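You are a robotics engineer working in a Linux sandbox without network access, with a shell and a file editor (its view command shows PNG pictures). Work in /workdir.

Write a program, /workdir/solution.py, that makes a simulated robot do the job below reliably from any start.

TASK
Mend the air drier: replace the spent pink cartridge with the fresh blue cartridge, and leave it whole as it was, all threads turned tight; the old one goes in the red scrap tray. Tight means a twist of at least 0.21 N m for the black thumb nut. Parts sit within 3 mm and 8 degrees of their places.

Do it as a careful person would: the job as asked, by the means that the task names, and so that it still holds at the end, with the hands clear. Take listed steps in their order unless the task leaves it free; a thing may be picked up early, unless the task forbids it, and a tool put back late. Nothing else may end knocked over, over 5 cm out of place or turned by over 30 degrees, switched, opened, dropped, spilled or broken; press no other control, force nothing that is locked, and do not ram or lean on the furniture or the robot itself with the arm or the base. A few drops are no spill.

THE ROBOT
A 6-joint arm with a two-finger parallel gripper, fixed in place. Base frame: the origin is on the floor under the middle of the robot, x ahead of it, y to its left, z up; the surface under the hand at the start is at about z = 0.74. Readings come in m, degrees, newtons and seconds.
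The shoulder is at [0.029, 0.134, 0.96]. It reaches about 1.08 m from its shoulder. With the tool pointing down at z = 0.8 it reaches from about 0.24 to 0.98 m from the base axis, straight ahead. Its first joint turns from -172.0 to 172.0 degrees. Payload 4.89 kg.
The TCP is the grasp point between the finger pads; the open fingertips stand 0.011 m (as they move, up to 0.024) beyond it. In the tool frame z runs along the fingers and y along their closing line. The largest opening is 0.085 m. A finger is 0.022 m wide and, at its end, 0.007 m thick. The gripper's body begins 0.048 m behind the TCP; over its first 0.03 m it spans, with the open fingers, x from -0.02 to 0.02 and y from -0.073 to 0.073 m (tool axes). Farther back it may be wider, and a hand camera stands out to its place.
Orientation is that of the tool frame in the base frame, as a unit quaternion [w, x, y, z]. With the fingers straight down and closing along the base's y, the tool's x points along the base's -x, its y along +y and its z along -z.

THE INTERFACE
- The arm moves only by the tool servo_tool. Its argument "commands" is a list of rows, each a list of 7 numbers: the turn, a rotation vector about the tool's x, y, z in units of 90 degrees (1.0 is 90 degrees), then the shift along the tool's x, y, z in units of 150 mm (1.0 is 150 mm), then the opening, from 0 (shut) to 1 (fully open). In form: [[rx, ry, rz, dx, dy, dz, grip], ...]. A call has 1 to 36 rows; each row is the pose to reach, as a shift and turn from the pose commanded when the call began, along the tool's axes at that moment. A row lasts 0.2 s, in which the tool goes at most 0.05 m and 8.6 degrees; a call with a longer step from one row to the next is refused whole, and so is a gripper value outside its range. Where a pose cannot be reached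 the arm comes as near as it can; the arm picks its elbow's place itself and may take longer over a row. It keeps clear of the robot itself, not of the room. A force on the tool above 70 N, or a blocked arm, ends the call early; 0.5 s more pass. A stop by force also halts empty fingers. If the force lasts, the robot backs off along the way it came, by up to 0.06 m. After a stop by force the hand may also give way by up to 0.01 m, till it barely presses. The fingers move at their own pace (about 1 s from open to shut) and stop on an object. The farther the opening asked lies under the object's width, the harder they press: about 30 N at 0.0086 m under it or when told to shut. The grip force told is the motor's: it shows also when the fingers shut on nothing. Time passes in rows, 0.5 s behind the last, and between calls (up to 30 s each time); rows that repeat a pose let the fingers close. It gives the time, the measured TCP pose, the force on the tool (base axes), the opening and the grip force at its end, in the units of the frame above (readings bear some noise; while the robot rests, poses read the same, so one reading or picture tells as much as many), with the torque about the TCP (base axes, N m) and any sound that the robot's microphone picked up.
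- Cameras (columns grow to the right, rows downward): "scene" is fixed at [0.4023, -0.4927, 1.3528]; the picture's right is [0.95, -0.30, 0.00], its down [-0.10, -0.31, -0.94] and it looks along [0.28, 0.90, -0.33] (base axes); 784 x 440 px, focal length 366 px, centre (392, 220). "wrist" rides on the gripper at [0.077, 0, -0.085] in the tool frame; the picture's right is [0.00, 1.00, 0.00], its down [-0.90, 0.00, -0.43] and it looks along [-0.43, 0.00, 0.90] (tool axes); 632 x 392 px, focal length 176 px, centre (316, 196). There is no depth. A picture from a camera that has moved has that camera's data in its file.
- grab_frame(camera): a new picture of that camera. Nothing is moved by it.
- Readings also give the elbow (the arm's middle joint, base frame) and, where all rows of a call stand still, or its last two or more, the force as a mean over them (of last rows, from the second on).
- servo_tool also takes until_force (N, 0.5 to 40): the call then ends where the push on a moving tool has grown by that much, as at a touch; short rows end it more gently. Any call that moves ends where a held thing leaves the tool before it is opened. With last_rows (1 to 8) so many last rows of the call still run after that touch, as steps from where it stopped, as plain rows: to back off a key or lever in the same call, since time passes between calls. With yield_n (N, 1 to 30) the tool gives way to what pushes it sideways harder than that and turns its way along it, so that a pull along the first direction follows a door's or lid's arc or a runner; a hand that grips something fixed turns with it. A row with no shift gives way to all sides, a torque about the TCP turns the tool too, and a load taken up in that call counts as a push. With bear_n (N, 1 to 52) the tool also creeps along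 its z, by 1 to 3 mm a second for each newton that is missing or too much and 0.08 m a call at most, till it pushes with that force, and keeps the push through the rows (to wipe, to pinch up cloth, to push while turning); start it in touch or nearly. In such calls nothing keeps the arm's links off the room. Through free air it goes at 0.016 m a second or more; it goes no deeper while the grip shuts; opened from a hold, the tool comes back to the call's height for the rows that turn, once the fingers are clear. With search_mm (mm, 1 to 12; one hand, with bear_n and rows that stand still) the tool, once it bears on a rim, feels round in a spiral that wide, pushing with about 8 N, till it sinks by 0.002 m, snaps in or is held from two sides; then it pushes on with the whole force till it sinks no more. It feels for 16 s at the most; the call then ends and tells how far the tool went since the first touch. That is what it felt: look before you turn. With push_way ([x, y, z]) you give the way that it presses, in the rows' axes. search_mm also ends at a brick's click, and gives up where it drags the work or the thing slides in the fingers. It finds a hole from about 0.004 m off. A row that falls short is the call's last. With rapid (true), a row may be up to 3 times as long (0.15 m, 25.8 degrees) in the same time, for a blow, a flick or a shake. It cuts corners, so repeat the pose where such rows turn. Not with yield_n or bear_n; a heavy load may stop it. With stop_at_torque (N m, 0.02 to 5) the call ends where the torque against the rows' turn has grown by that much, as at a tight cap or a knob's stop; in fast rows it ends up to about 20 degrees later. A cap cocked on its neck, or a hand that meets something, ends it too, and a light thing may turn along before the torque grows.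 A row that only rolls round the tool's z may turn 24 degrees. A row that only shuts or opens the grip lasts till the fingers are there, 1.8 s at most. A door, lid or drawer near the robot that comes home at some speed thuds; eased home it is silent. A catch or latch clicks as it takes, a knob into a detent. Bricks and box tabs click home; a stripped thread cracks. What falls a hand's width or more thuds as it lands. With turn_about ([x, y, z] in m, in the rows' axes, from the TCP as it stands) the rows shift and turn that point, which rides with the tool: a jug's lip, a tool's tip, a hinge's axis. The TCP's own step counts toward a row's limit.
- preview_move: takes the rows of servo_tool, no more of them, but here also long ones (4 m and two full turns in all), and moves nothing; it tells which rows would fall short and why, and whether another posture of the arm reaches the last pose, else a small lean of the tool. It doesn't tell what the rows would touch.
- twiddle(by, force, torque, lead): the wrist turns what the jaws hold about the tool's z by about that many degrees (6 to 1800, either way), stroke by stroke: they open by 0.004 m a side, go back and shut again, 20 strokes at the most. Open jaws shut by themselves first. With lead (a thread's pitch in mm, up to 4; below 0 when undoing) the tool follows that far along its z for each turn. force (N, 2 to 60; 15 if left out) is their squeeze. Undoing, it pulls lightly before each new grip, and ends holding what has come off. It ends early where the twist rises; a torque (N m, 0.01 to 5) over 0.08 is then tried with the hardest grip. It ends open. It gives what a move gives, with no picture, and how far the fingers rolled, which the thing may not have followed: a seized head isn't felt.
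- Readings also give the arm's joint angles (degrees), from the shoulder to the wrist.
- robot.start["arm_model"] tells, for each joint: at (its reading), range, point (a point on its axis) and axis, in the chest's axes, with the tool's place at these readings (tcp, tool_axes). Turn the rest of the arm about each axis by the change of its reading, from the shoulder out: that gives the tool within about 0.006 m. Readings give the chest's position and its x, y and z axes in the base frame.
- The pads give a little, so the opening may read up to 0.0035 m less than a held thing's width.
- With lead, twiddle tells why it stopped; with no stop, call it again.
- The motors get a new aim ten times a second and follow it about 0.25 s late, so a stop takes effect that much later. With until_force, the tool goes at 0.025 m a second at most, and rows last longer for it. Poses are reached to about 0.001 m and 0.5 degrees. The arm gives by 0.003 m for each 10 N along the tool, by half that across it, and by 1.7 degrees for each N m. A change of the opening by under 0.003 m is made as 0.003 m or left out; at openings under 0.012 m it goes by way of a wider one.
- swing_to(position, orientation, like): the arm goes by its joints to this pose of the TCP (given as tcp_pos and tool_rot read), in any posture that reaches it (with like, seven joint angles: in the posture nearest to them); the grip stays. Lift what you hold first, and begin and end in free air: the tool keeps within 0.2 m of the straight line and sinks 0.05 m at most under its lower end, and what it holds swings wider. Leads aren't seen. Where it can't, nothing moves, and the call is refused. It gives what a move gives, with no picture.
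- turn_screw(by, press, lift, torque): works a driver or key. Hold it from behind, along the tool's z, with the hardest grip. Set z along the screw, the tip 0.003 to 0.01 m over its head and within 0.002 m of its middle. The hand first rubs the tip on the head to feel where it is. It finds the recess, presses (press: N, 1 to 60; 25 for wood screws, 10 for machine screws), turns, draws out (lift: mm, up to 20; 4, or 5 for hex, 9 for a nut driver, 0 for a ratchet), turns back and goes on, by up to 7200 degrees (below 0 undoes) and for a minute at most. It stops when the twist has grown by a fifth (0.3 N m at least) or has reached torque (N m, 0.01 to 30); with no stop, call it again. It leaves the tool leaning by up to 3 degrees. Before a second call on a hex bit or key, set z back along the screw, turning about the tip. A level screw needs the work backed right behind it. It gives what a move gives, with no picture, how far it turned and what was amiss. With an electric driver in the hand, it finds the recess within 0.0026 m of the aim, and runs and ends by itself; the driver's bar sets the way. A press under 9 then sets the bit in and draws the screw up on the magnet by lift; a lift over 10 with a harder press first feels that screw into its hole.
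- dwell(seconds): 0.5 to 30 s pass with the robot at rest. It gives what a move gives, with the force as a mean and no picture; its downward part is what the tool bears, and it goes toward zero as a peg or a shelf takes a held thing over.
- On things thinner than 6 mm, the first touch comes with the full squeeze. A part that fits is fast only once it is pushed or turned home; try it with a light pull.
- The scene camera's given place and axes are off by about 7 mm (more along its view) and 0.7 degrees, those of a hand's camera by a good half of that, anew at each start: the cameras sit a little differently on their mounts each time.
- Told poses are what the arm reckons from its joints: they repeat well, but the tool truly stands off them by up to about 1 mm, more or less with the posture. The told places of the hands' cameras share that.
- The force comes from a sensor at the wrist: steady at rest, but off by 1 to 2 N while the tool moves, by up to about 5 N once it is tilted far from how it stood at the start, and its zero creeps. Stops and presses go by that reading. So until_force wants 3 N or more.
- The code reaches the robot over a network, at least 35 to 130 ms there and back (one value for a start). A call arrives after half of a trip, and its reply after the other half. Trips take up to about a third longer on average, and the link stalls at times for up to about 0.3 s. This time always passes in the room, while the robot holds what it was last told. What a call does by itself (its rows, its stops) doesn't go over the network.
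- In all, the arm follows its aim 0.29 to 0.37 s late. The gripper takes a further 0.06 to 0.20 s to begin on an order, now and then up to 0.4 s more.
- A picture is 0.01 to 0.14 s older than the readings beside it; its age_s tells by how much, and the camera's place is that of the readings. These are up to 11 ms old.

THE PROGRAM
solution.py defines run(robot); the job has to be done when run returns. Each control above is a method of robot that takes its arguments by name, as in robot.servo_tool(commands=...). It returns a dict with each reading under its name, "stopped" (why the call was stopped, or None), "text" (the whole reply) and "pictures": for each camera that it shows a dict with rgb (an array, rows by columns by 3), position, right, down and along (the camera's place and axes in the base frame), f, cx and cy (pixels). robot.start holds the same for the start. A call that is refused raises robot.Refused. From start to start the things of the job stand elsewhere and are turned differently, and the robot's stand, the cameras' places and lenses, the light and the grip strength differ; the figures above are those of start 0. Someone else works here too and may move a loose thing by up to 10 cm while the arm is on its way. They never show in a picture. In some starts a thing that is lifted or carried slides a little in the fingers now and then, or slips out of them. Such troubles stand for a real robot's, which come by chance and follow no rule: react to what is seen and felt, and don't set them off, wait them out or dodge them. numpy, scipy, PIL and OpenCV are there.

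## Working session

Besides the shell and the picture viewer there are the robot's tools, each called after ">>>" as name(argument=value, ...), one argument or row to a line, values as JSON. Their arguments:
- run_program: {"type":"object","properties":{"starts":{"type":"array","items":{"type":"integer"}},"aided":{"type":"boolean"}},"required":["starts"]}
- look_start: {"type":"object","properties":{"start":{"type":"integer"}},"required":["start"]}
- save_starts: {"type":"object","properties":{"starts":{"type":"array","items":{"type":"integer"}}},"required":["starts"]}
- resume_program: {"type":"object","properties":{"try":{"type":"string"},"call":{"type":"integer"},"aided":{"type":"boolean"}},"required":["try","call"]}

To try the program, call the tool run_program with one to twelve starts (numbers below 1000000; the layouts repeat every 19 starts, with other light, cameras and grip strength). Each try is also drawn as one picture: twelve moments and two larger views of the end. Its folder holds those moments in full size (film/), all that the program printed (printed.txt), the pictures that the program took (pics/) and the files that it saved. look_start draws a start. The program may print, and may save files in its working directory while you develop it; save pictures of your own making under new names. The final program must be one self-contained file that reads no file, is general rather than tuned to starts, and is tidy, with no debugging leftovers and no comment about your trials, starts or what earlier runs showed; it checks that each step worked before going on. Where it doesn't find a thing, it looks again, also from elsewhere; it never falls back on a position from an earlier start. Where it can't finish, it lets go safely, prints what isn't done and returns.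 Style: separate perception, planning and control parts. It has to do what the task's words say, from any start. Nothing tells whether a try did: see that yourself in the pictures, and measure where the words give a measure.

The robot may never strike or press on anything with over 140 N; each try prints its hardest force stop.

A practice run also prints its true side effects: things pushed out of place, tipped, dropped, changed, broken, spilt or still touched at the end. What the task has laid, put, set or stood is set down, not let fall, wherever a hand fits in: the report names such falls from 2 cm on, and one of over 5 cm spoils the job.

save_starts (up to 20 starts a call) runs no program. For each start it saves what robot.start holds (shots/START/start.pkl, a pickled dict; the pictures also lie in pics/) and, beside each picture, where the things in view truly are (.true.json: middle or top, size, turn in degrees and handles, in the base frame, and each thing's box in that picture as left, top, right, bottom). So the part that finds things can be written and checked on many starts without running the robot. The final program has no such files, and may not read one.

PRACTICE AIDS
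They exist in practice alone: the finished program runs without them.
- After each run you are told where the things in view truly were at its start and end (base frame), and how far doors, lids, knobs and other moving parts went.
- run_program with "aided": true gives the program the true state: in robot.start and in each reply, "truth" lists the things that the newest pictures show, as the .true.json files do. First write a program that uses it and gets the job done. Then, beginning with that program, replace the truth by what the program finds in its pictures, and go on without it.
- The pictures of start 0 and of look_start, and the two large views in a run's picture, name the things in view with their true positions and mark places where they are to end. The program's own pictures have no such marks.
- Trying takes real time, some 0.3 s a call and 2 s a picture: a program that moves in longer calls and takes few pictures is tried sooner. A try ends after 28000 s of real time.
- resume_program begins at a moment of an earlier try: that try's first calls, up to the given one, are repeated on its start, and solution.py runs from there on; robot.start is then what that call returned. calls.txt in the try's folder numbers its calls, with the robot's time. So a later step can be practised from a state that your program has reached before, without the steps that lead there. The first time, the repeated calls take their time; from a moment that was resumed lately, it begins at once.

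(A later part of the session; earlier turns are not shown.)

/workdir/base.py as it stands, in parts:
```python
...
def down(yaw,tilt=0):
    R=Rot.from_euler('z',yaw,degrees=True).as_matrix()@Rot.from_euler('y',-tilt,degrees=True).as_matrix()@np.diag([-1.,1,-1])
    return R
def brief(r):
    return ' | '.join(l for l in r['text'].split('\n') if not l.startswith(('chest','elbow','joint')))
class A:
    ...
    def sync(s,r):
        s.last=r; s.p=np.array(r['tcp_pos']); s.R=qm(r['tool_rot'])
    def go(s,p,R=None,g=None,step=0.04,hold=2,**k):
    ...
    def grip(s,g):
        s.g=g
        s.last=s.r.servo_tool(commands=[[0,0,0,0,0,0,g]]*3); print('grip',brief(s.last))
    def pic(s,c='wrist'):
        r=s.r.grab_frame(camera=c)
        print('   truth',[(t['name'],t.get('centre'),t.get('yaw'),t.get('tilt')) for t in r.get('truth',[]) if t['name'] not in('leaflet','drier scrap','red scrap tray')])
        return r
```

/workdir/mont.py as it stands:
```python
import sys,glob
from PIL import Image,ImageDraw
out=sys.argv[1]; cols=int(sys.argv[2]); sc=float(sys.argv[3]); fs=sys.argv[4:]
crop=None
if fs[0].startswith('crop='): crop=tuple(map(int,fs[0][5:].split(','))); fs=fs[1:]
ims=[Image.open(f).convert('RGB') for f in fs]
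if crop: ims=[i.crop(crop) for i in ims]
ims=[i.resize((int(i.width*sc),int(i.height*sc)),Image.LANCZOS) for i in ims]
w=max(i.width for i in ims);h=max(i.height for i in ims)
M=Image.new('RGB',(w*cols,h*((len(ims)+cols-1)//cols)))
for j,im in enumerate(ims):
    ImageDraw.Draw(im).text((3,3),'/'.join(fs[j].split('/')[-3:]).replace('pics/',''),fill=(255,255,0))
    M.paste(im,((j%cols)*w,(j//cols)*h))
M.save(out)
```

```bash
cd /workdir; cat runs/003_start0/calls.txt; grep -v -e truth -e chest -e elbow runs/003_start0/printed.txt | sed -n 4,36p; ls runs/003_start0/pics/*.png; python3 - <<'E'
from PIL import Image
import glob
fs=sorted(glob.glob('runs/003_start0/pics/*wrist.png'))
M=Image.new('RGB',(1896,1176))
for j,f in enumerate(fs[1:4]):
    M.paste(Image.open(f).crop((100,0,532,392)).rotate(180).resize((648,588),Image.LANCZOS),(j*632,0))
for j,f in enumerate([fs[4],fs[-2],fs[-1]]):
    M.paste(Image.open(f).crop((208,130,424,326)).resize((648,588),Image.LANCZOS),(j*632,588))
M.save('/tmp/a.png')
E
```

```text
1 3.4 s servo_tool
2 3.5 s grab_frame
3 5.3 s servo_tool
4 5.4 s grab_frame
5 7.2 s servo_tool
6 7.2 s grab_frame
7 9.3 s servo_tool
8 10.9 s servo_tool
9 12.5 s servo_tool
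10 12.6 s grab_frame
11 81.1 s twiddle
12 81.2 s grab_frame
13 144.3 s twiddle
14 144.4 s grab_frame
15 204.4 s twiddle
16 204.4 s grab_frame
17 206.5 s servo_tool
18 206.5 s grab_frame
go [0.668 0.41  1.035] t: 9.3 | tcp_pos: [0.6675, 0.4102, 1.0355] | tool_rot: [-0.002, -0.001, 1.0, 0.0] | ft_force: [0.2, 0.5, -0.1] | mean force: [-0.7, 0.36, -0.26] | moment: [-0.05, 0.04, -0.01] | grip_width: 0.0853 | finger_force: 0.0
go [0.668 0.41  0.925] t: 10.9 | tcp_pos: [0.6679, 0.4103, 0.9249] | tool_rot: [-0.002, -0.001, 1.0, 0.0] | ft_force: [-0.3, 0.1, 0.4] | mean force: [0.14, 0.32, 0.08] | moment: [-0.01, -0.06, 0.02] | grip_width: 0.0512 | finger_force: 0.0
go [0.668 0.41  0.903] t: 12.5 | tcp_pos: [0.6678, 0.4098, 0.9048] | tool_rot: [-0.001, -0.001, 1.0, 0.002] | ft_force: [-1.2, -0.1, 5.4] | mean force: [-0.85, 0.23, 5.27] | moment: [0.04, 0.01, 0.01] | grip_width: 0.0515 | finger_force: 1.1
t: 81.1
tcp_pos: [0.668, 0.4098, 0.9131]
tool_rot: [-0.006, 0.996, -0.087, -0.001]
ft_force: [-0.2, 0.3, -0.2]
mean force: [-0.18, 0.29, -0.12]
moment: [-0.02, -0.01, 0.0]
grip_width: 0.0477
finger_force: 0.0
joint angles: [23.2, 36.9, 0.0, 74.8, 111.9, 89.3, -146.7]
fingers rolled: -890.0
strokes: 6
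t: 144.3
tcp_pos: [0.6676, 0.4104, 0.9162]
tool_rot: [0.002, 0.996, -0.084, -0.003]
ft_force: [-0.2, 0.2, 0.0]
mean force: [-0.34, 0.31, -0.05]
moment: [-0.03, -0.04, 0.01]
grip_width: 0.0477
finger_force: 0.0
joint angles: [23.5, 37.1, 0.0, 73.8, 110.5, 90.1, -146.9]
fingers rolled: -720.0
strokes: 5
t: 204.4
tcp_pos: [0.6681, 0.4103, 0.9239]
tool_rot: [-0.001, 0.996, -0.084, -0.003]
ft_force: [-0.4, 0.8, -0.6]
moment: [-0.11, -0.06, -0.01]
grip_width: 0.0319
finger_force: 30.0
joint angles: [23.4, 36.7, 0.0, 73.4, 109.9, 89.8, -146.9]
runs/003_start0/pics/000_scene.png
runs/003_start0/pics/000_wrist.png
runs/003_start0/pics/002_wrist.png
runs/003_start0/pics/005_wrist.png
runs/003_start0/pics/007_wrist.png
runs/003_start0/pics/012_wrist.png
runs/003_start0/pics/015_wrist.png
runs/003_start0/pics/018_wrist.png
runs/003_start0/pics/021_wrist.png
runs/003_start0/pics/023_wrist.png
```

View /tmp/a.png

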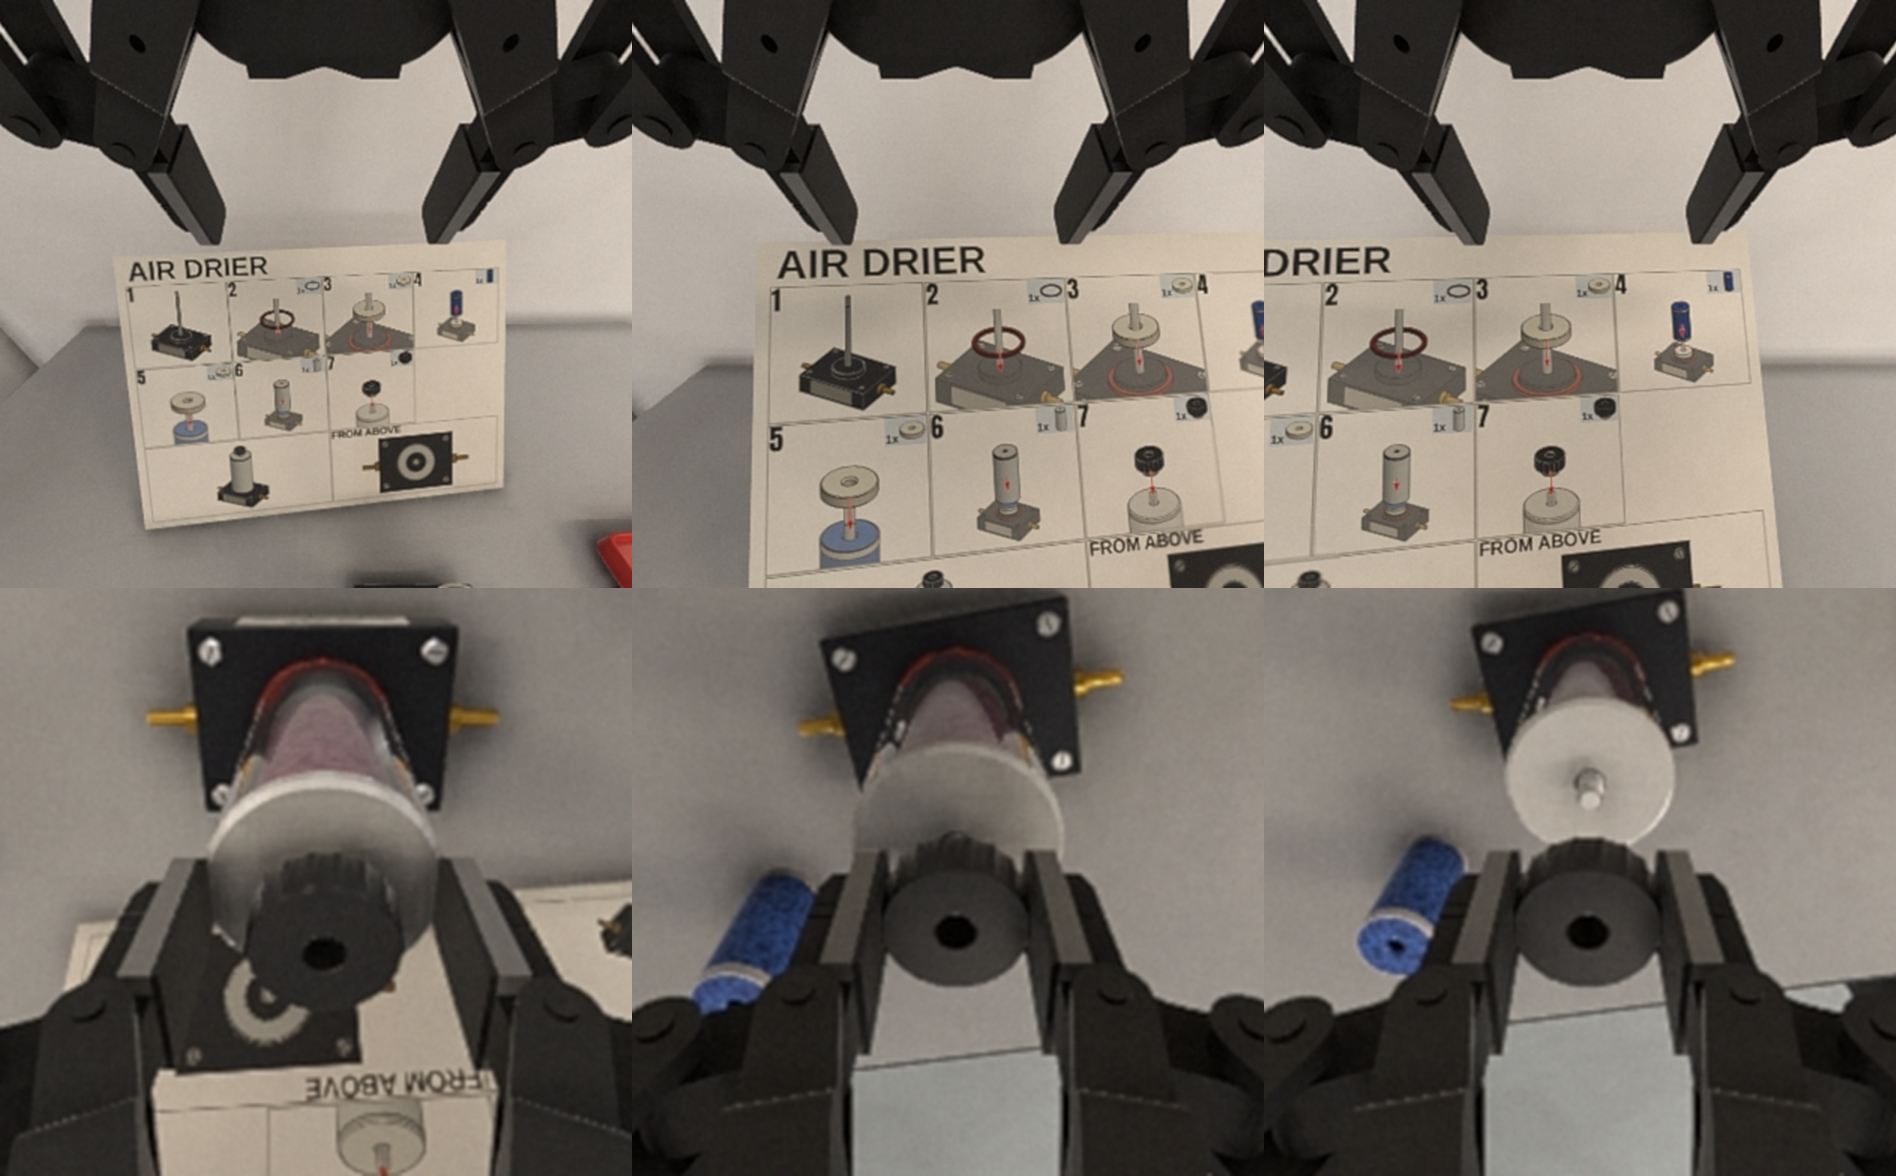

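```bash
cd /workdir; cat base.py > solution.py; cat >> solution.py <<'E'
def run(robot):
    a=A(robot)
    c=np.array([.668,.41,0]); z=np.array([0,0,1.]); x=np.array([1.,0,0]); y=np.array([0,1.,0])
    R=down(0)
    a.go(c+z*.97,down(85)); a.go(c+z*.97,R)
    def put(p,zz,w):
        a.go(p+z*a.p[2],R); a.go(p+z*(zz+.012)); a.pic(); a.go(p+z*(zz-.004),step=.003,until_force=4); a.grip(w/.085); a.go(p+z*(zz+.1)); a.pic()
    def look(p,top):
        a.go(p+z*(top+.04)+x*.06,R); a.pic(); a.go(p+z*(top+.04),R); a.pic()
    pn=c-x*.12; ph=c-x*.11-y*.24; pf=c-x*.12-y*.12
    put(pn,.74+.0255,.05)
    a.go(pn+z*.95)
    look(c,.895); a.grip(.075/.085); a.go(c+z*.875,step=.01,until_force=8); a.grip(0); a.pic()
    a.go(c+z*.90,step=.005); a.pic(); a.go(c+z*1.02,step=.02); a.pic(); a.pic('scene')
    put(ph,.875-.032,.075)
    a.go(ph+z*.95)
    look(c,.895); a.grip(.06/.085); a.go(c+z*(.872+.022),step=.01,until_force=8); a.grip(.038/.085); a.pic()
    a.go(c+z*.94,step=.01); a.pic()
    put(pf,.74+.024,.06)
    a.go(pf+z*.95)
    look(c,.895); a.grip(.06/.085); a.go(c+z*(.865),step=.01,until_force=8); a.grip(0); a.pic()
    a.go(c+z*.90,step=.01); a.pic(); a.go(c+z*.995,step=.02); a.pic()
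    put(np.array([.688,.12,0]),.865-.042,.06)
    a.go(a.p*[1,1,0]+z*.95)
    look(c,.895)
    a.go(c+z*.95-x*.08); a.pic()
    b=np.array([.562,.534,0])
    look(b,.9); look(b,.824);a.go(b+z*.819,step=.01,until_force=8); a.grip(0); a.pic()
    a.go(b+z*.99); a.go(c+z*.99-x*.0+y*.05); a.pic(); a.go(c+z*.99); a.pic()
E
```

```text
(no output)
```

>>> resume_program(
  try="runs/003_start0",
  call=18,
  aided=true,
)

```text
start 0: the program ran to its end; ended at 321 s after 91 calls; force stops 0; side effects: drier fresh is still touched; picture: runs/004_start0/film.png
truly, at the start (base frame, m): red bowl seal middle [0.668, 0.41, 0.77], turned -90.0 degrees; fresh blue cartridge middle [0.562, 0.534, 0.782], turned 79.0 degrees; clear drier hood middle [0.668, 0.41, 0.828], turned -90.0 degrees; black thumb nut middle [0.668, 0.41, 0.895], turned -90.0 degrees; spent pink cartridge middle [0.668, 0.41, 0.828], turned -90.0 degrees; drier scrap top [0.688, 0.12, 0.744], turned -87.0 degrees
truly, at the end (base frame, m): red bowl seal middle [0.668, 0.41, 0.77], turned -90.0 degrees; felt pad middle [0.668, 0.41, 0.781], turned -90.0 degrees; fresh blue cartridge middle [0.669, 0.411, 0.953], turned 79.0 degrees; felt pad middle [0.547, 0.29, 0.744], turned -90.0 degrees; clear drier hood middle [0.559, 0.17, 0.797], turned -90.0 degrees; black thumb nut middle [0.548, 0.41, 0.75], turned -90.0 degrees; spent pink cartridge middle [0.688, 0.121, 0.786], turned -90.0 degrees; drier scrap top [0.688, 0.12, 0.744], turned -87.0 degrees; leaflet middle [0.87, 0.489, 0.873], turned -85.0 degrees; red scrap tray middle [0.688, 0.12, 0.755], turned -87.0 degrees
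ad', [0.547, 0.29, 0.744], -90.0, 0), ('clear drier hood', [0.559, 0.17, 0.797], -90.0, 0), ('black thumb nut', [0.548, 0.41, 0.75], -90.0, 0), ('spent pink cartridge', [0.688, 0.121, 0.786], -90.0, 0)]
go [0.562 0.534 0.819] t: 313.6 | tcp_pos: [0.5615, 0.5341, 0.8184] | tool_rot: [0.001, 0.0, 1.0, 0.0] | ft_force: [0.0, 0.9, 0.6] | mean force: [0.04, 0.75, 0.7] | moment: [-0.14, -0.02, 0.0] | grip_width: 0.0605 | finger_force: 0.0
grip t: 315.4 | tcp_pos: [0.5624, 0.534, 0.8188] | tool_rot: [0.001, 0.0, 1.0, 0.0] | ft_force: [-0.6, 1.4, 0.7] | mean force: [-0.32, 1.09, 0.84] | moment: [-0.19, -0.06, 0.0] | grip_width: 0.0412 | finger_force: 29.2
   truth [('red bowl seal', [0.668, 0.41, 0.77], -90.0, 0), ('felt pad', [0.668, 0.41, 0.781], -90.0, 0), ('fresh blue cartridge', [0.562, 0.534, 0.782], 79.0, 0), ('felt pad', [0.547, 0.29, 0.744], -90.0, 0), ('clear drier hood', [0.559, 0.17, 0.797], -90.0, 0), ('black thumb nut', [0.548, 0.41, 0.75], -90.0, 0), ('spent pink cartridge', [0.688, 0.121, 0.786], -90.0, 0)]
go [0.562 0.534 0.99 ] t: 317.5 | tcp_pos: [0.5621, 0.5344, 0.9894] | tool_rot: [0.001, 0.0, 1.0, 0.0] | ft_force: [-0.5, 0.7, -1.2] | mean force: [-0.54, 0.9, -0.56] | moment: [-0.11, -0.04, 0.0] | grip_width: 0.0412 | finger_force: 28.9
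go [0.668 0.46  0.99 ] t: 319.4 | tcp_pos: [0.6683, 0.4603, 0.9893] | tool_rot: [0.001, 0.0, 1.0, 0.0] | ft_force: [-0.8, 1.2, -0.6] | mean force: [-0.26, 0.89, -0.61] | moment: [-0.18, -0.13, 0.02] | grip_width: 0.0412 | finger_force: 29.7
   truth [('red bowl seal', [0.668, 0.41, 0.77], -90.0, 0), ('felt pad', [0.668, 0.41, 0.781], -90.0, 0), ('fresh blue cartridge', [0.668, 0.46, 0.953], 79.0, 0), ('felt pad', [0.547, 0.29, 0.744], -90.0, 0), ('clear drier hood', [0.559, 0.17, 0.797], -90.0, 0), ('black thumb nut', [0.548, 0.41, 0.75], -90.0, 0), ('spent pink cartridge', [0.688, 0.121, 0.786], -90.0, 0)]
go [0.668 0.41  0.99 ] t: 320.8 | tcp_pos: [0.6685, 0.4105, 0.9891] | tool_rot: [0.001, 0.0, 1.0, 0.0] | ft_force: [-0.2, 1.6, -0.6] | mean force: [-0.47, 1.08, -0.8] | moment: [-0.24, -0.02, 0.01] | grip_width: 0.0412 | finger_force: 29.5
   truth [('red bowl seal', [0.668, 0.41, 0.77], -90.0, 0), ('felt pad', [0.668, 0.41, 0.781], -90.0, 0), ('fresh blue cartridge', [0.669, 0.411, 0.953], 79.0, 0), ('felt pad', [0.547, 0.29, 0.744], -90.0, 0), ('clear drier hood', [0.559, 0.17, 0.797], -90.0, 0), ('black thumb nut', [0.548, 0.41, 0.75], -90.0, 0), ('spent pink cartridge', [0.688, 0.121, 0.786], -90.0, 0)]
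```

```bash
cd /workdir; grep -v truth runs/004_start0/printed.txt | sed -E 's/\| tool_rot: [^|]*//; s/\| ft_force: [^|]*//; s/\| moment: [^|]*//; s/tcp_pos: //; s/t: [0-9.]+ \|//' | grep -n -e stopped -e '^grip' | cut -c1-220; python3 mont.py /tmp/a.png 6 1.25 crop=186,70,446,330 $(ls runs/004_start0/pics/*wrist.png | tail -28)
```

```text
5:go [0.548  0.41   0.7615]  [0.5484, 0.4094, 0.7666] | grip_width: 0.0319 | finger_force: 29.9 | stopped in row 6: the force on the tool changed by as much as was asked; the commanded pose now lies on the row's line, as
6:grip  [0.5484, 0.4094, 0.7666] | mean force: [-0.21, 0.82, 0.85] | grip_width: 0.0505 | finger_force: 0.0
11:grip  [0.6675, 0.4099, 0.9346] | mean force: [-0.06, 0.65, 0.06] | grip_width: 0.0756 | finger_force: 0.1
13:grip  [0.6676, 0.4099, 0.8749] | mean force: [0.02, 0.62, 0.61] | grip_width: 0.0561 | finger_force: 29.2
18:go [0.558 0.17  0.839]  [0.5582, 0.1703, 0.8428] | grip_width: 0.0561 | finger_force: 29.7 | stopped in row 7: the force on the tool changed by as much as was asked; the commanded pose now lies on the row's line, as f
19:grip  [0.5581, 0.1703, 0.8428] | mean force: [-0.49, 0.5, 0.6] | grip_width: 0.0753 | finger_force: 0.0
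24:grip  [0.6678, 0.4099, 0.9354] | mean force: [-0.24, 0.75, 0.16] | grip_width: 0.0605 | finger_force: 0.0
26:grip  [0.6684, 0.4099, 0.8947] | mean force: [-0.38, 0.92, 1.3] | grip_width: 0.0387 | finger_force: 1.8
30:go [0.548 0.29  0.76 ]  [0.5477, 0.2897, 0.7638] | grip_width: 0.0387 | finger_force: 1.7 | stopped in row 7: the force on the tool changed by as much as was asked; the commanded pose now lies on the row's line, as fa
31:grip  [0.5477, 0.2897, 0.7638] | mean force: [-0.49, 1.24, 0.14] | grip_width: 0.0601 | finger_force: 0.1
36:grip  [0.6684, 0.4101, 0.9351] | mean force: [-0.22, 1.11, 0.12] | grip_width: 0.0601 | finger_force: 0.0
38:grip  [0.6682, 0.4101, 0.8649] | mean force: [-0.29, 0.68, 0.48] | grip_width: 0.0418 | finger_force: 29.4
43:go [0.688 0.12  0.819]  [0.6885, 0.1206, 0.8232] | grip_width: 0.0418 | finger_force: 29.6 | stopped in row 7: the force on the tool changed by as much as was asked; the commanded pose now lies on the row's line, as f
44:grip  [0.6885, 0.1206, 0.8232] | mean force: [-0.66, 1.11, 0.74] | grip_width: 0.0605 | finger_force: 0.1
55:grip  [0.5624, 0.534, 0.8188] | mean force: [-0.32, 1.09, 0.84] | grip_width: 0.0412 | finger_force: 29.2
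```

View /tmp/a.png

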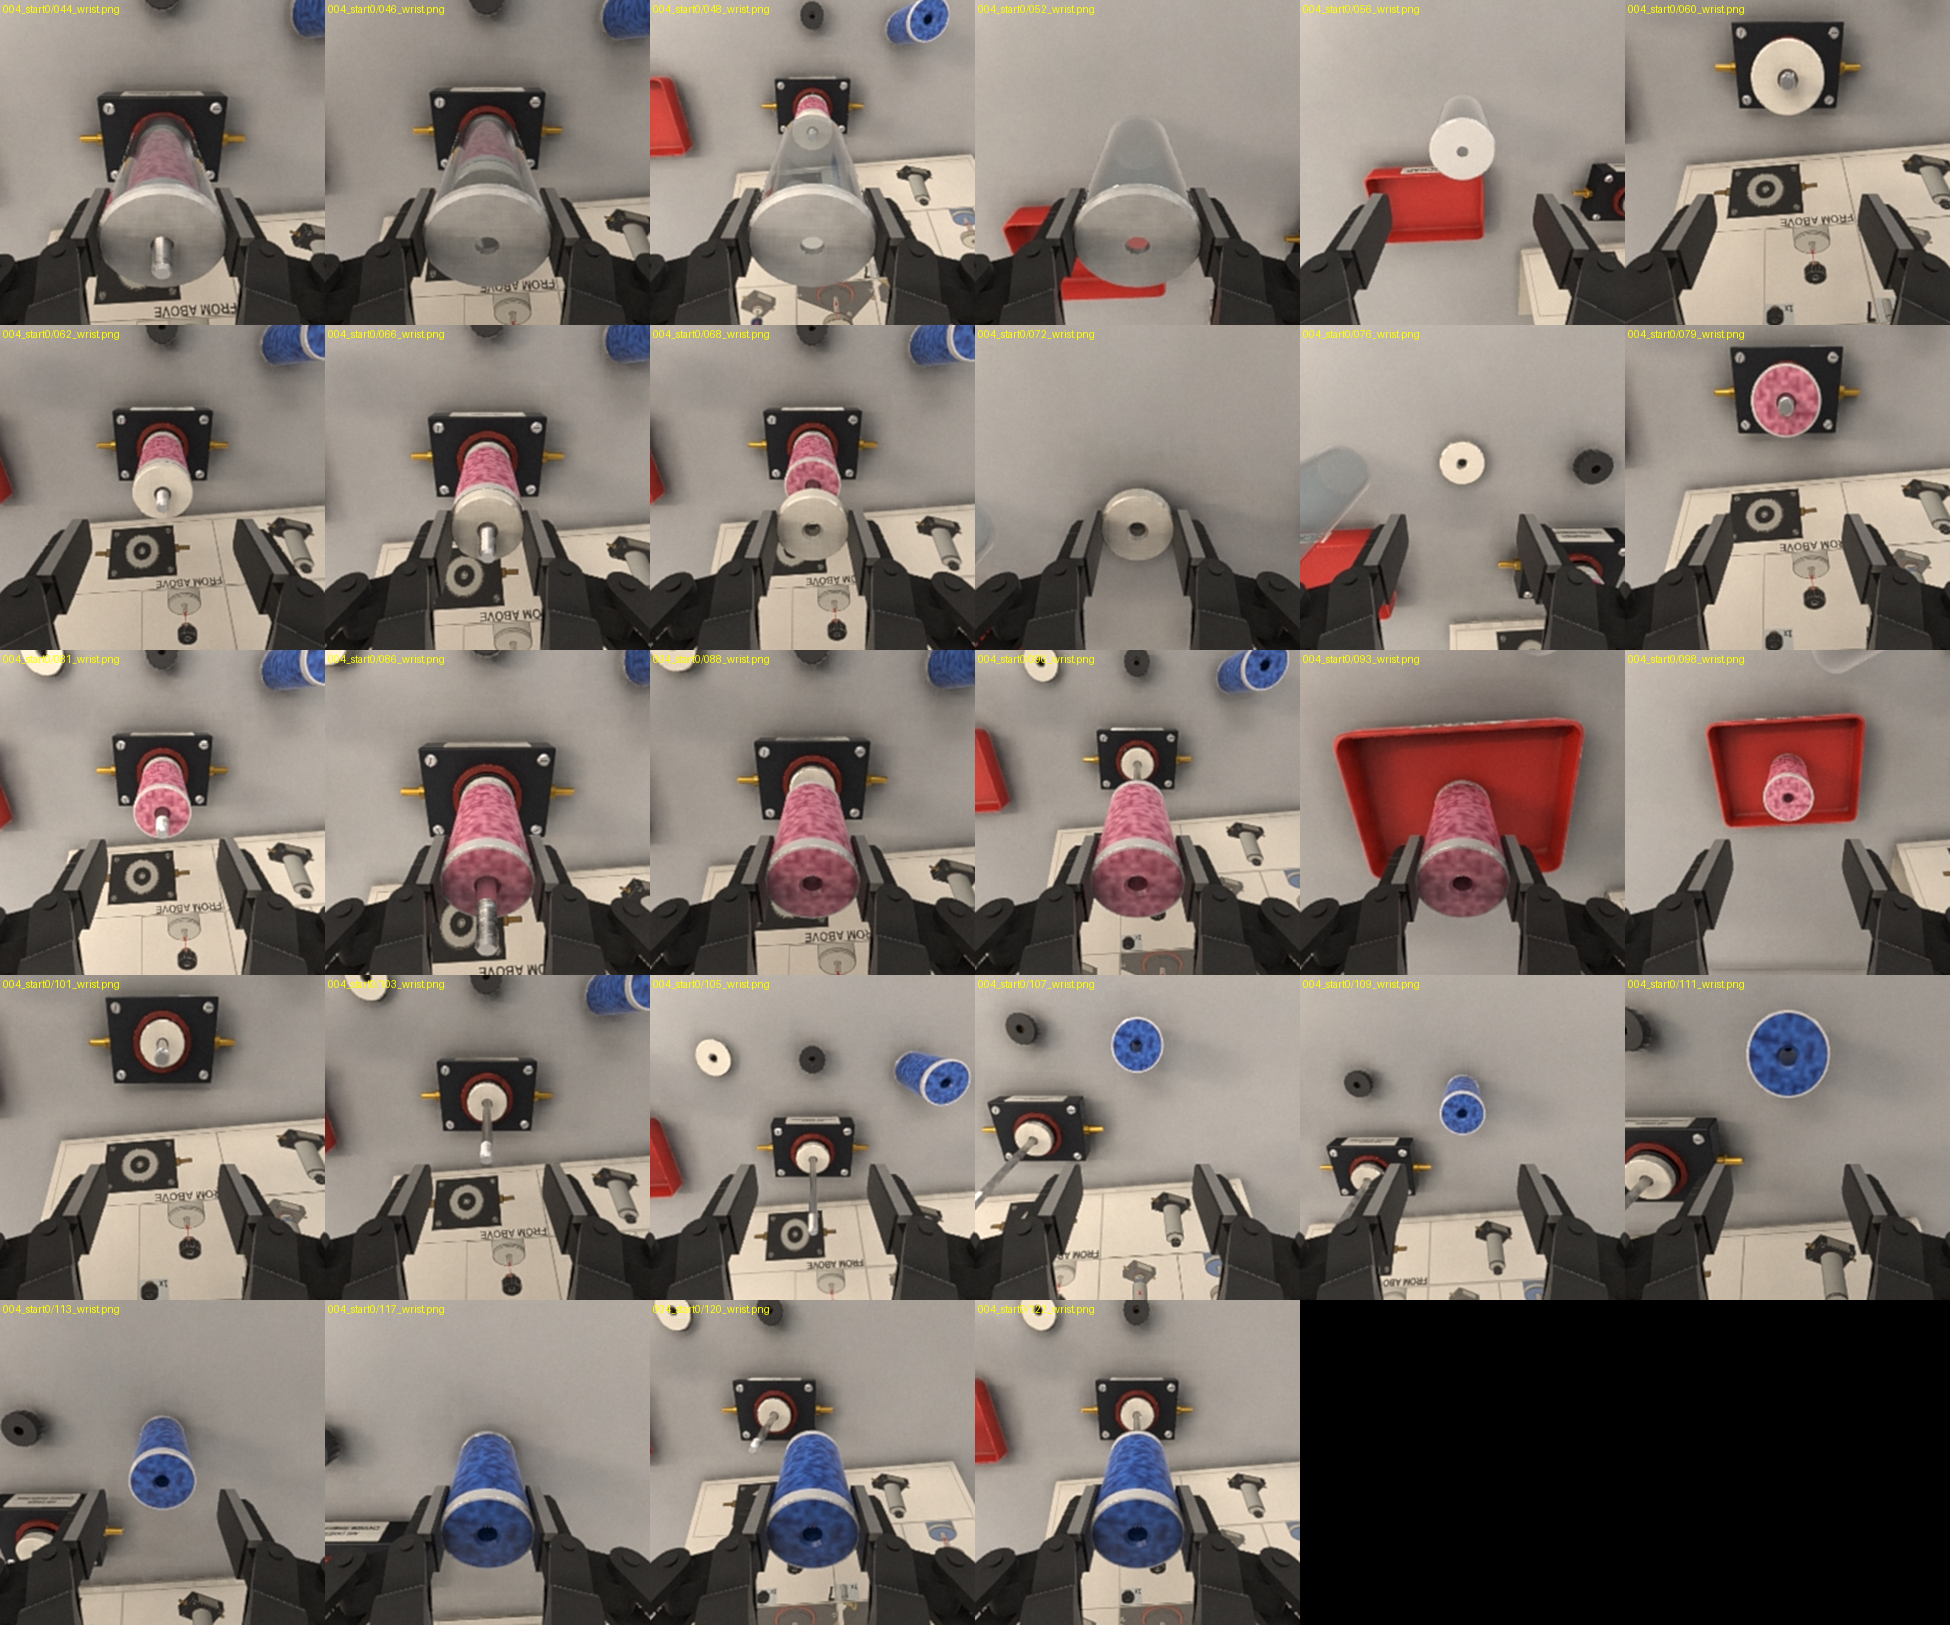

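```bash
cd /workdir; cat base.py > solution.py; cat >> solution.py <<'E'
def run(robot):
    a=A(robot); a.g=0
    c=np.array([.668,.41,0]); z=np.array([0,0,1.]); x=np.array([1.,0,0]); y=np.array([0,1.,0])
    R=down(0)
    for o in [x*.004,x*.002,x*.001,-x*.001,-x*.002,-x*.003,y*.002,y*.001,-y*.001,-y*.002]:
        a.go(c+o+z*.984,R); print('OFF',o); a.go(c+o+z*.970,step=.002,until_force=3); a.go(c+o+z*.984,R)
    a.go(c+x*.003+z*.984,R); a.go(c+x*.003+z*.970,step=.002,until_force=3)
    r=robot.servo_tool(commands=[[0,0,0,0,0,0,0]]*5,bear_n=5,search_mm=4); print('SEARCH',brief(r)); a.sync(r); a.pic()
    a.go(c+z*.88,R,step=.01,until_force=6); a.go(c+z*.858,R,step=.003,until_force=4); a.grip(.06/.085); a.go(c+z*.95); a.pic()
    pn=c-x*.12; ph=c-x*.11-y*.24; pf=c-x*.12-y*.12
    a.go(pf+z*.95); a.go(pf+z*.79);a.pic(); a.go(pf+z*.755,step=.003,until_force=4); a.go(a.p+z*.0015); a.grip(.036/.085); a.pic()
    a.go(pf+z*.94); a.go(c+z*.94); a.pic(); a.go(c+z*.885,step=.003,until_force=4); a.grip(.06/.085); a.go(c+z*.95); a.pic()
    a.go(ph+z*.95,g=.075/.085); a.go(ph+z*.843); a.grip(0); a.go(ph+z*1.02); a.go(c+z*1.02); a.go(c+z*.90,step=.005,until_force=4);  a.go(c+z*.865,step=.003,until_force=4); a.pic(); a.grip(.075/.085); a.go(c+z*.95); a.pic()
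    a.go(pn+z*.95,g=.05/.085); a.go(pn+z*.80); a.pic(); a.go(pn+z*.7665); a.grip(0); a.go(pn+z*.94); a.go(c+z*.94); a.go(c+z*.91,step=.002,until_force=4); a.pic()
    for i in range(5):
        r=robot.twiddle(by=1800,force=15,lead=1.25,torque=.3); print('TW',brief(r)); a.sync(r); a.pic()
        if r['stopped']: break
E
```

```text
(no output)
```

>>> resume_program(
  try="runs/004_start0",
  call=91,
  aided=true,
)

```text
start 0: the program ran to its end; ended at 607 s after 79 calls; force stops 0; side effects: none; picture: runs/005_start0/film.png
truly, at the start (base frame, m): red bowl seal middle [0.668, 0.41, 0.77], turned -90.0 degrees; fresh blue cartridge middle [0.562, 0.534, 0.782], turned 79.0 degrees; clear drier hood middle [0.668, 0.41, 0.828], turned -90.0 degrees; black thumb nut middle [0.668, 0.41, 0.895], turned -90.0 degrees; spent pink cartridge middle [0.668, 0.41, 0.828], turned -90.0 degrees; drier scrap top [0.688, 0.12, 0.744], turned -87.0 degrees
truly, at the end (base frame, m): red bowl seal middle [0.668, 0.41, 0.77], turned -90.0 degrees; fresh blue cartridge middle [0.562, 0.534, 0.782], turned 79.0 degrees; felt pad middle [0.667, 0.41, 0.79], turned -88.0 degrees; clear drier hood middle [0.669, 0.41, 0.828], turned -90.0 degrees; black thumb nut middle [0.668, 0.41, 0.895], turned -94.0 degrees; spent pink cartridge middle [0.688, 0.121, 0.786], turned -90.0 degrees; drier scrap top [0.688, 0.12, 0.744], turned -87.0 degrees; leaflet middle [0.87, 0.489, 0.873], turned -85.0 degrees; red scrap tray middle [0.688, 0.12, 0.755], turned -87.0 degrees
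_force: [-0.6, 0.9, 0.6] | moment: [-0.13, -0.08, 0.02] | grip_width: 0.0319 | finger_force: 30.2 | stopped in row 13: the force on the tool changed by as much as was asked; the commanded pose now lies on the row's line, as far along as the tool got
   truth [('red bowl seal', [0.668, 0.41, 0.77], -90.0, 0), ('fresh blue cartridge', [0.562, 0.534, 0.782], 79.0, 0), ('felt pad', [0.667, 0.41, 0.79], -88.0, 0), ('clear drier hood', [0.669, 0.41, 0.829], -90.0, 0), ('black thumb nut', [0.668, 0.41, 0.902], -90.0, 0), ('spent pink cartridge', [0.688, 0.121, 0.786], -90.0, 0)]
TW t: 505.7 | tcp_pos: [0.668, 0.41, 0.9162] | tool_rot: [-0.001, 0.906, 0.423, 0.007] | ft_force: [-1.0, 1.2, 0.4] | mean force: [-1.14, 1.05, 0.35] | moment: [-0.15, -0.17, 0.01] | grip_width: 0.0477 | finger_force: 0.0 | fingers rolled: 1030.0 | strokes: 7
   truth [('red bowl seal', [0.668, 0.41, 0.77], -90.0, 0), ('felt pad', [0.668, 0.41, 0.781], -90.0, 0), ('fresh blue cartridge', [0.562, 0.534, 0.782], 79.0, 0), ('felt pad', [0.667, 0.41, 0.79], -88.0, 0), ('clear drier hood', [0.669, 0.41, 0.829], -90.0, 0), ('black thumb nut', [0.668, 0.41, 0.899], -39.0, 0), ('spent pink cartridge', [0.688, 0.121, 0.786], -90.0, 0)]
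TW t: 570.4 | tcp_pos: [0.6678, 0.4095, 0.9139] | tool_rot: [0.0, 0.907, 0.422, 0.006] | ft_force: [-0.9, 0.8, 0.2] | mean force: [-0.96, 0.86, 0.22] | moment: [-0.09, -0.14, 0.01] | grip_width: 0.0477 | finger_force: 0.0 | fingers rolled: 900.0 | strokes: 6
   truth [('red bowl seal', [0.668, 0.41, 0.77], -90.0, 0), ('felt pad', [0.668, 0.41, 0.781], -90.0, 0), ('fresh blue cartridge', [0.562, 0.534, 0.782], 79.0, 0), ('felt pad', [0.667, 0.41, 0.79], -88.0, 0), ('clear drier hood', [0.669, 0.41, 0.829], -90.0, 0), ('black thumb nut', [0.668, 0.41, 0.896], 141.0, 0), ('spent pink cartridge', [0.688, 0.121, 0.786], -90.0, 0)]
TW t: 606.5 | tcp_pos: [0.6679, 0.4096, 0.9131] | tool_rot: [0.003, -0.38, 0.925, 0.005] | ft_force: [-0.8, 1.3, 0.6] | mean force: [-0.8, 1.33, 0.46] | moment: [-0.19, -0.11, 0.02] | grip_width: 0.0477 | finger_force: 0.0 | fingers rolled: 230.0 | strokes: 4 | stopped: the twist at the wrist rose to the torque asked for
   truth [('red bowl seal', [0.668, 0.41, 0.77], -90.0, 0), ('fresh blue cartridge', [0.562, 0.534, 0.782], 79.0, 0), ('felt pad', [0.667, 0.41, 0.79], -88.0, 0), ('clear drier hood', [0.669, 0.41, 0.828], -90.0, 0), ('black thumb nut', [0.668, 0.41, 0.895], -94.0, 0), ('spent pink cartridge', [0.688, 0.121, 0.786], -90.0, 0)]
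```

```bash
cd /workdir; sed -E 's/\| tool_rot: [^|]*//; s/\| ft_force: [^|]*//; s/tcp_pos: //; s/the force on the tool changed by as much as was asked; the commanded pose.*/TOUCH/' runs/005_start0/printed.txt | grep -v truth | grep -e TOUCH -e OFF -e SEARCH -e TW -e '^grip' -e '0.97 *\]'| cut -c1-600; grep truth runs/005_start0/printed.txt | tail -4 | grep -o "thumb nut[^)]*"
```

```text
OFF [0.004 0.    0.   ]
go [0.672 0.41  0.97 ] t: 306.7 | [0.6724, 0.4096, 0.9697] | mean force: [-0.22, 0.87, 0.56] | moment: [-0.13, -0.06, 0.01] | grip_width: 0.0 | finger_force: 23.9
OFF [0.002 0.    0.   ]
go [0.67 0.41 0.97] t: 311.8 | [0.6705, 0.4092, 0.9699] | mean force: [-0.59, 1.27, 0.56] | moment: [-0.17, -0.08, 0.03] | grip_width: 0.0 | finger_force: 23.9
OFF [0.001 0.    0.   ]
go [0.669 0.41  0.97 ] t: 316.9 | [0.6694, 0.4097, 0.9694] | mean force: [-0.21, 1.06, 0.68] | moment: [-0.17, -0.03, 0.04] | grip_width: 0.0 | finger_force: 23.5
OFF [-0.001 -0.    -0.   ]
go [0.667 0.41  0.97 ] t: 322.0 | [0.6671, 0.4094, 0.9693] | mean force: [-0.66, 0.93, 0.6] | moment: [-0.14, -0.07, 0.04] | grip_width: 0.0 | finger_force: 23.9
OFF [-0.002 -0.    -0.   ]
go [0.666 0.41  0.97 ] t: 327.1 | [0.666, 0.4099, 0.9691] | mean force: [-0.43, 0.97, 0.38] | moment: [-0.15, -0.07, 0.01] | grip_width: 0.0 | finger_force: 23.2
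OFF [-0.003 -0.    -0.   ]
go [0.665 0.41  0.97 ] t: 332.1 | [0.6649, 0.4095, 0.9691] | mean force: [-0.48, 0.9, 0.55] | moment: [-0.13, -0.07, 0.01] | grip_width: 0.0 | finger_force: 23.5
OFF [0.    0.002 0.   ]
go [0.668 0.412 0.97 ] t: 337.2 | [0.668, 0.4111, 0.9697] | mean force: [-0.45, 1.12, 0.71] | moment: [-0.15, -0.06, 0.0] | grip_width: 0.0 | finger_force: 23.7
OFF [0.    0.001 0.   ]
go [0.668 0.411 0.97 ] t: 342.3 | [0.6681, 0.4106, 0.9694] | mean force: [-0.59, 1.18, 0.54] | moment: [-0.17, -0.11, 0.0] | grip_width: 0.0 | finger_force: 23.4
OFF [-0.    -0.001 -0.   ]
go [0.668 0.409 0.97 ] t: 347.4 | [0.6685, 0.4085, 0.9694] | mean force: [-0.09, 0.79, 0.68] | moment: [-0.11, -0.01, 0.0] | grip_width: 0.0 | finger_force: 23.2
OFF [-0.    -0.002 -0.   ]
go [0.668 0.408 0.97 ] t: 352.4 | [0.668, 0.4074, 0.9699] | mean force: [-0.45, 0.94, 0.54] | moment: [-0.15, -0.08, 0.02] | grip_width: 0.0 | finger_force: 23.8
go [0.671 0.41  0.97 ] t: 357.6 | [0.6712, 0.4096, 0.9697] | mean force: [-0.26, 1.01, 0.39] | moment: [-0.14, -0.07, 0.01] | grip_width: 0.0 | finger_force: 24.0
SEARCH t: 379.4 | [0.6718, 0.4128, 0.922] | mean force: [-1.14, 0.24, 4.16] | moment: [-0.08, -0.06, 0.0] | grip_width: 0.0 | finger_force: 23.7 | the tool went since the first touch: [0.001, 0.0031, 0.0]
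go [0.668 0.41  0.88 ] t: 380.5 | [0.6718, 0.4129, 0.9221] | moment: [-0.12, -0.13, 0.01] | grip_width: 0.0 | finger_force: 23.6 | stopped in row 2: TOUCH
go [0.668 0.41  0.858] t: 381.4 | [0.672, 0.4128, 0.9221] | moment: [-0.07, -0.13, 0.02] | grip_width: 0.0 | finger_force: 23.5 | stopped in row 2: TOUCH
grip t: 383.5 | [0.6719, 0.4129, 0.9221] | mean force: [-0.64, 0.85, -0.04] | moment: [-0.11, -0.08, 0.01] | grip_width: 0.0601 | finger_force: 0.1
go [0.548 0.29  0.755] t: 391.7 | [0.5485, 0.2899, 0.7591] | moment: [-0.08, -0.09, 0.02] | grip_width: 0.0601 | finger_force: 0.0 | stopped in row 12: TOUCH
grip t: 394.7 | [0.5492, 0.2907, 0.7628] | mean force: [-1.34, 1.69, 4.38] | moment: [-0.12, -0.13, -0.01] | grip_width: 0.0375 | finger_force: 4.9
go [0.668 0.41  0.885] t: 401.5 | [0.6683, 0.41, 0.9179] | moment: [-0.09, -0.09, 0.01] | grip_width: 0.0372 | finger_force: 2.8 | stopped in row 10: TOUCH
grip t: 403.3 | [0.6683, 0.41, 0.918] | mean force: [-0.44, 0.77, -0.07] | moment: [-0.09, -0.06, 0.01] | grip_width: 0.0601 | finger_force: 0.1
grip t: 410.4 | [0.558, 0.1701, 0.8432] | mean force: [-0.44, 1.09, 0.78] | moment: [-0.16, -0.04, 0.04] | grip_width: 0.0561 | finger_force: 29.8
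go [0.668 0.41  0.865] t: 423.6 | [0.6677, 0.4099, 0.8751] | moment: [-0.17, -0.03, 0.03] | grip_width: 0.0561 | finger_force: 29.6 | stopped in row 11: TOUCH
grip t: 425.3 | [0.6677, 0.4099, 0.8751] | mean force: [-0.18, 0.97, 0.9] | moment: [-0.13, -0.02, 0.03] | grip_width: 0.0753 | finger_force: 0.1
grip t: 433.6 | [0.5481, 0.4101, 0.7662] | mean force: [-0.56, 0.8, 1.0] | moment: [-0.1, -0.05, 0.03] | grip_width: 0.0319 | finger_force: 29.4
go [0.668 0.41  0.91 ] t: 440.7 | [0.6676, 0.4099, 0.9184] | moment: [-0.13, -0.08, 0.02] | grip_width: 0.0319 | finger_force: 30.2 | stopped in row 13: TOUCH
TW t: 505.7 | [0.668, 0.41, 0.9162] | mean force: [-1.14, 1.05, 0.35] | moment: [-0.15, -0.17, 0.01] | grip_width: 0.0477 | finger_force: 0.0 | fingers rolled: 1030.0 | strokes: 7
TW t: 570.4 | [0.6678, 0.4095, 0.9139] | mean force: [-0.96, 0.86, 0.22] | moment: [-0.09, -0.14, 0.01] | grip_width: 0.0477 | finger_force: 0.0 | fingers rolled: 900.0 | strokes: 6
TW t: 606.5 | [0.6679, 0.4096, 0.9131] | mean force: [-0.8, 1.33, 0.46] | moment: [-0.19, -0.11, 0.02] | grip_width: 0.0477 | finger_force: 0.0 | fingers rolled: 230.0 | strokes: 4 | stopped: the twist at the wrist rose to the torque asked for
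thumb nut', [0.668, 0.41, 0.902], -90.0, 0
thumb nut', [0.668, 0.41, 0.899], -39.0, 0
thumb nut', [0.668, 0.41, 0.896], 141.0, 0
thumb nut', [0.668, 0.41, 0.895], -94.0, 0
```

```bash
cd /workdir; tail -3 runs/004_start0/calls.txt; cat base.py > solution.py; cat >> solution.py <<'E'
import pickle
def run(robot):
    T={t['name']:t for t in robot.start['truth']}
    a=A(robot); log=[robot.start]
    c=np.array(T['clear drier hood']['centre'])*[1,1,0]; z=np.array([0,0,1.])
    d=c-[.06,0,0]; r=np.linalg.norm(d); psi=np.degrees(np.arctan2(d[1],d[0])-np.arcsin(.134/r))
    u=lambda p:np.array([np.cos(np.radians(p)),np.sin(np.radians(p)),0])
    f=u(psi); l=u(psi+90)
    views=[(c-f*.14+z*1.1,0,0),(c+z*1.0-f*.02,0,0),(c+z*.935,0,0),(c+z*.935,80,0),(c+z*.935+u(psi+100)*.077,100,0),(c+z*.935,160,0),(c+z*1.0+u(psi+160)*.077,160,0),
       (c+z*.96-f*.05,80,0),(c+z*.96-f*.05,-80,0),(c+z*.935,-90,0),(c+z*.935+u(psi-100)*.077,-100,0),(c+z*.94,0,20)]
    for p,dy,t in views:
        m=a.go(p,down(psi+dy,t),hold=1)
        g=robot.grab_frame(camera='wrist'); g['move']=m; g['cmd']=(p,down(psi+dy,t)); log.append(g)
    a.go(c+z*.945,down(psi),g=0,hold=5)
    m=a.go(c+z*.92+f*.008,step=.003,until_force=4); log.append(m)
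    log.append(robot.dwell(seconds=.5))
    a.go(c+z*.95)
    pickle.dump(log,open('log.pkl','wb'))
E
```

```text
107 319.4 s grab_frame
108 320.8 s servo_tool
109 320.9 s grab_frame
```

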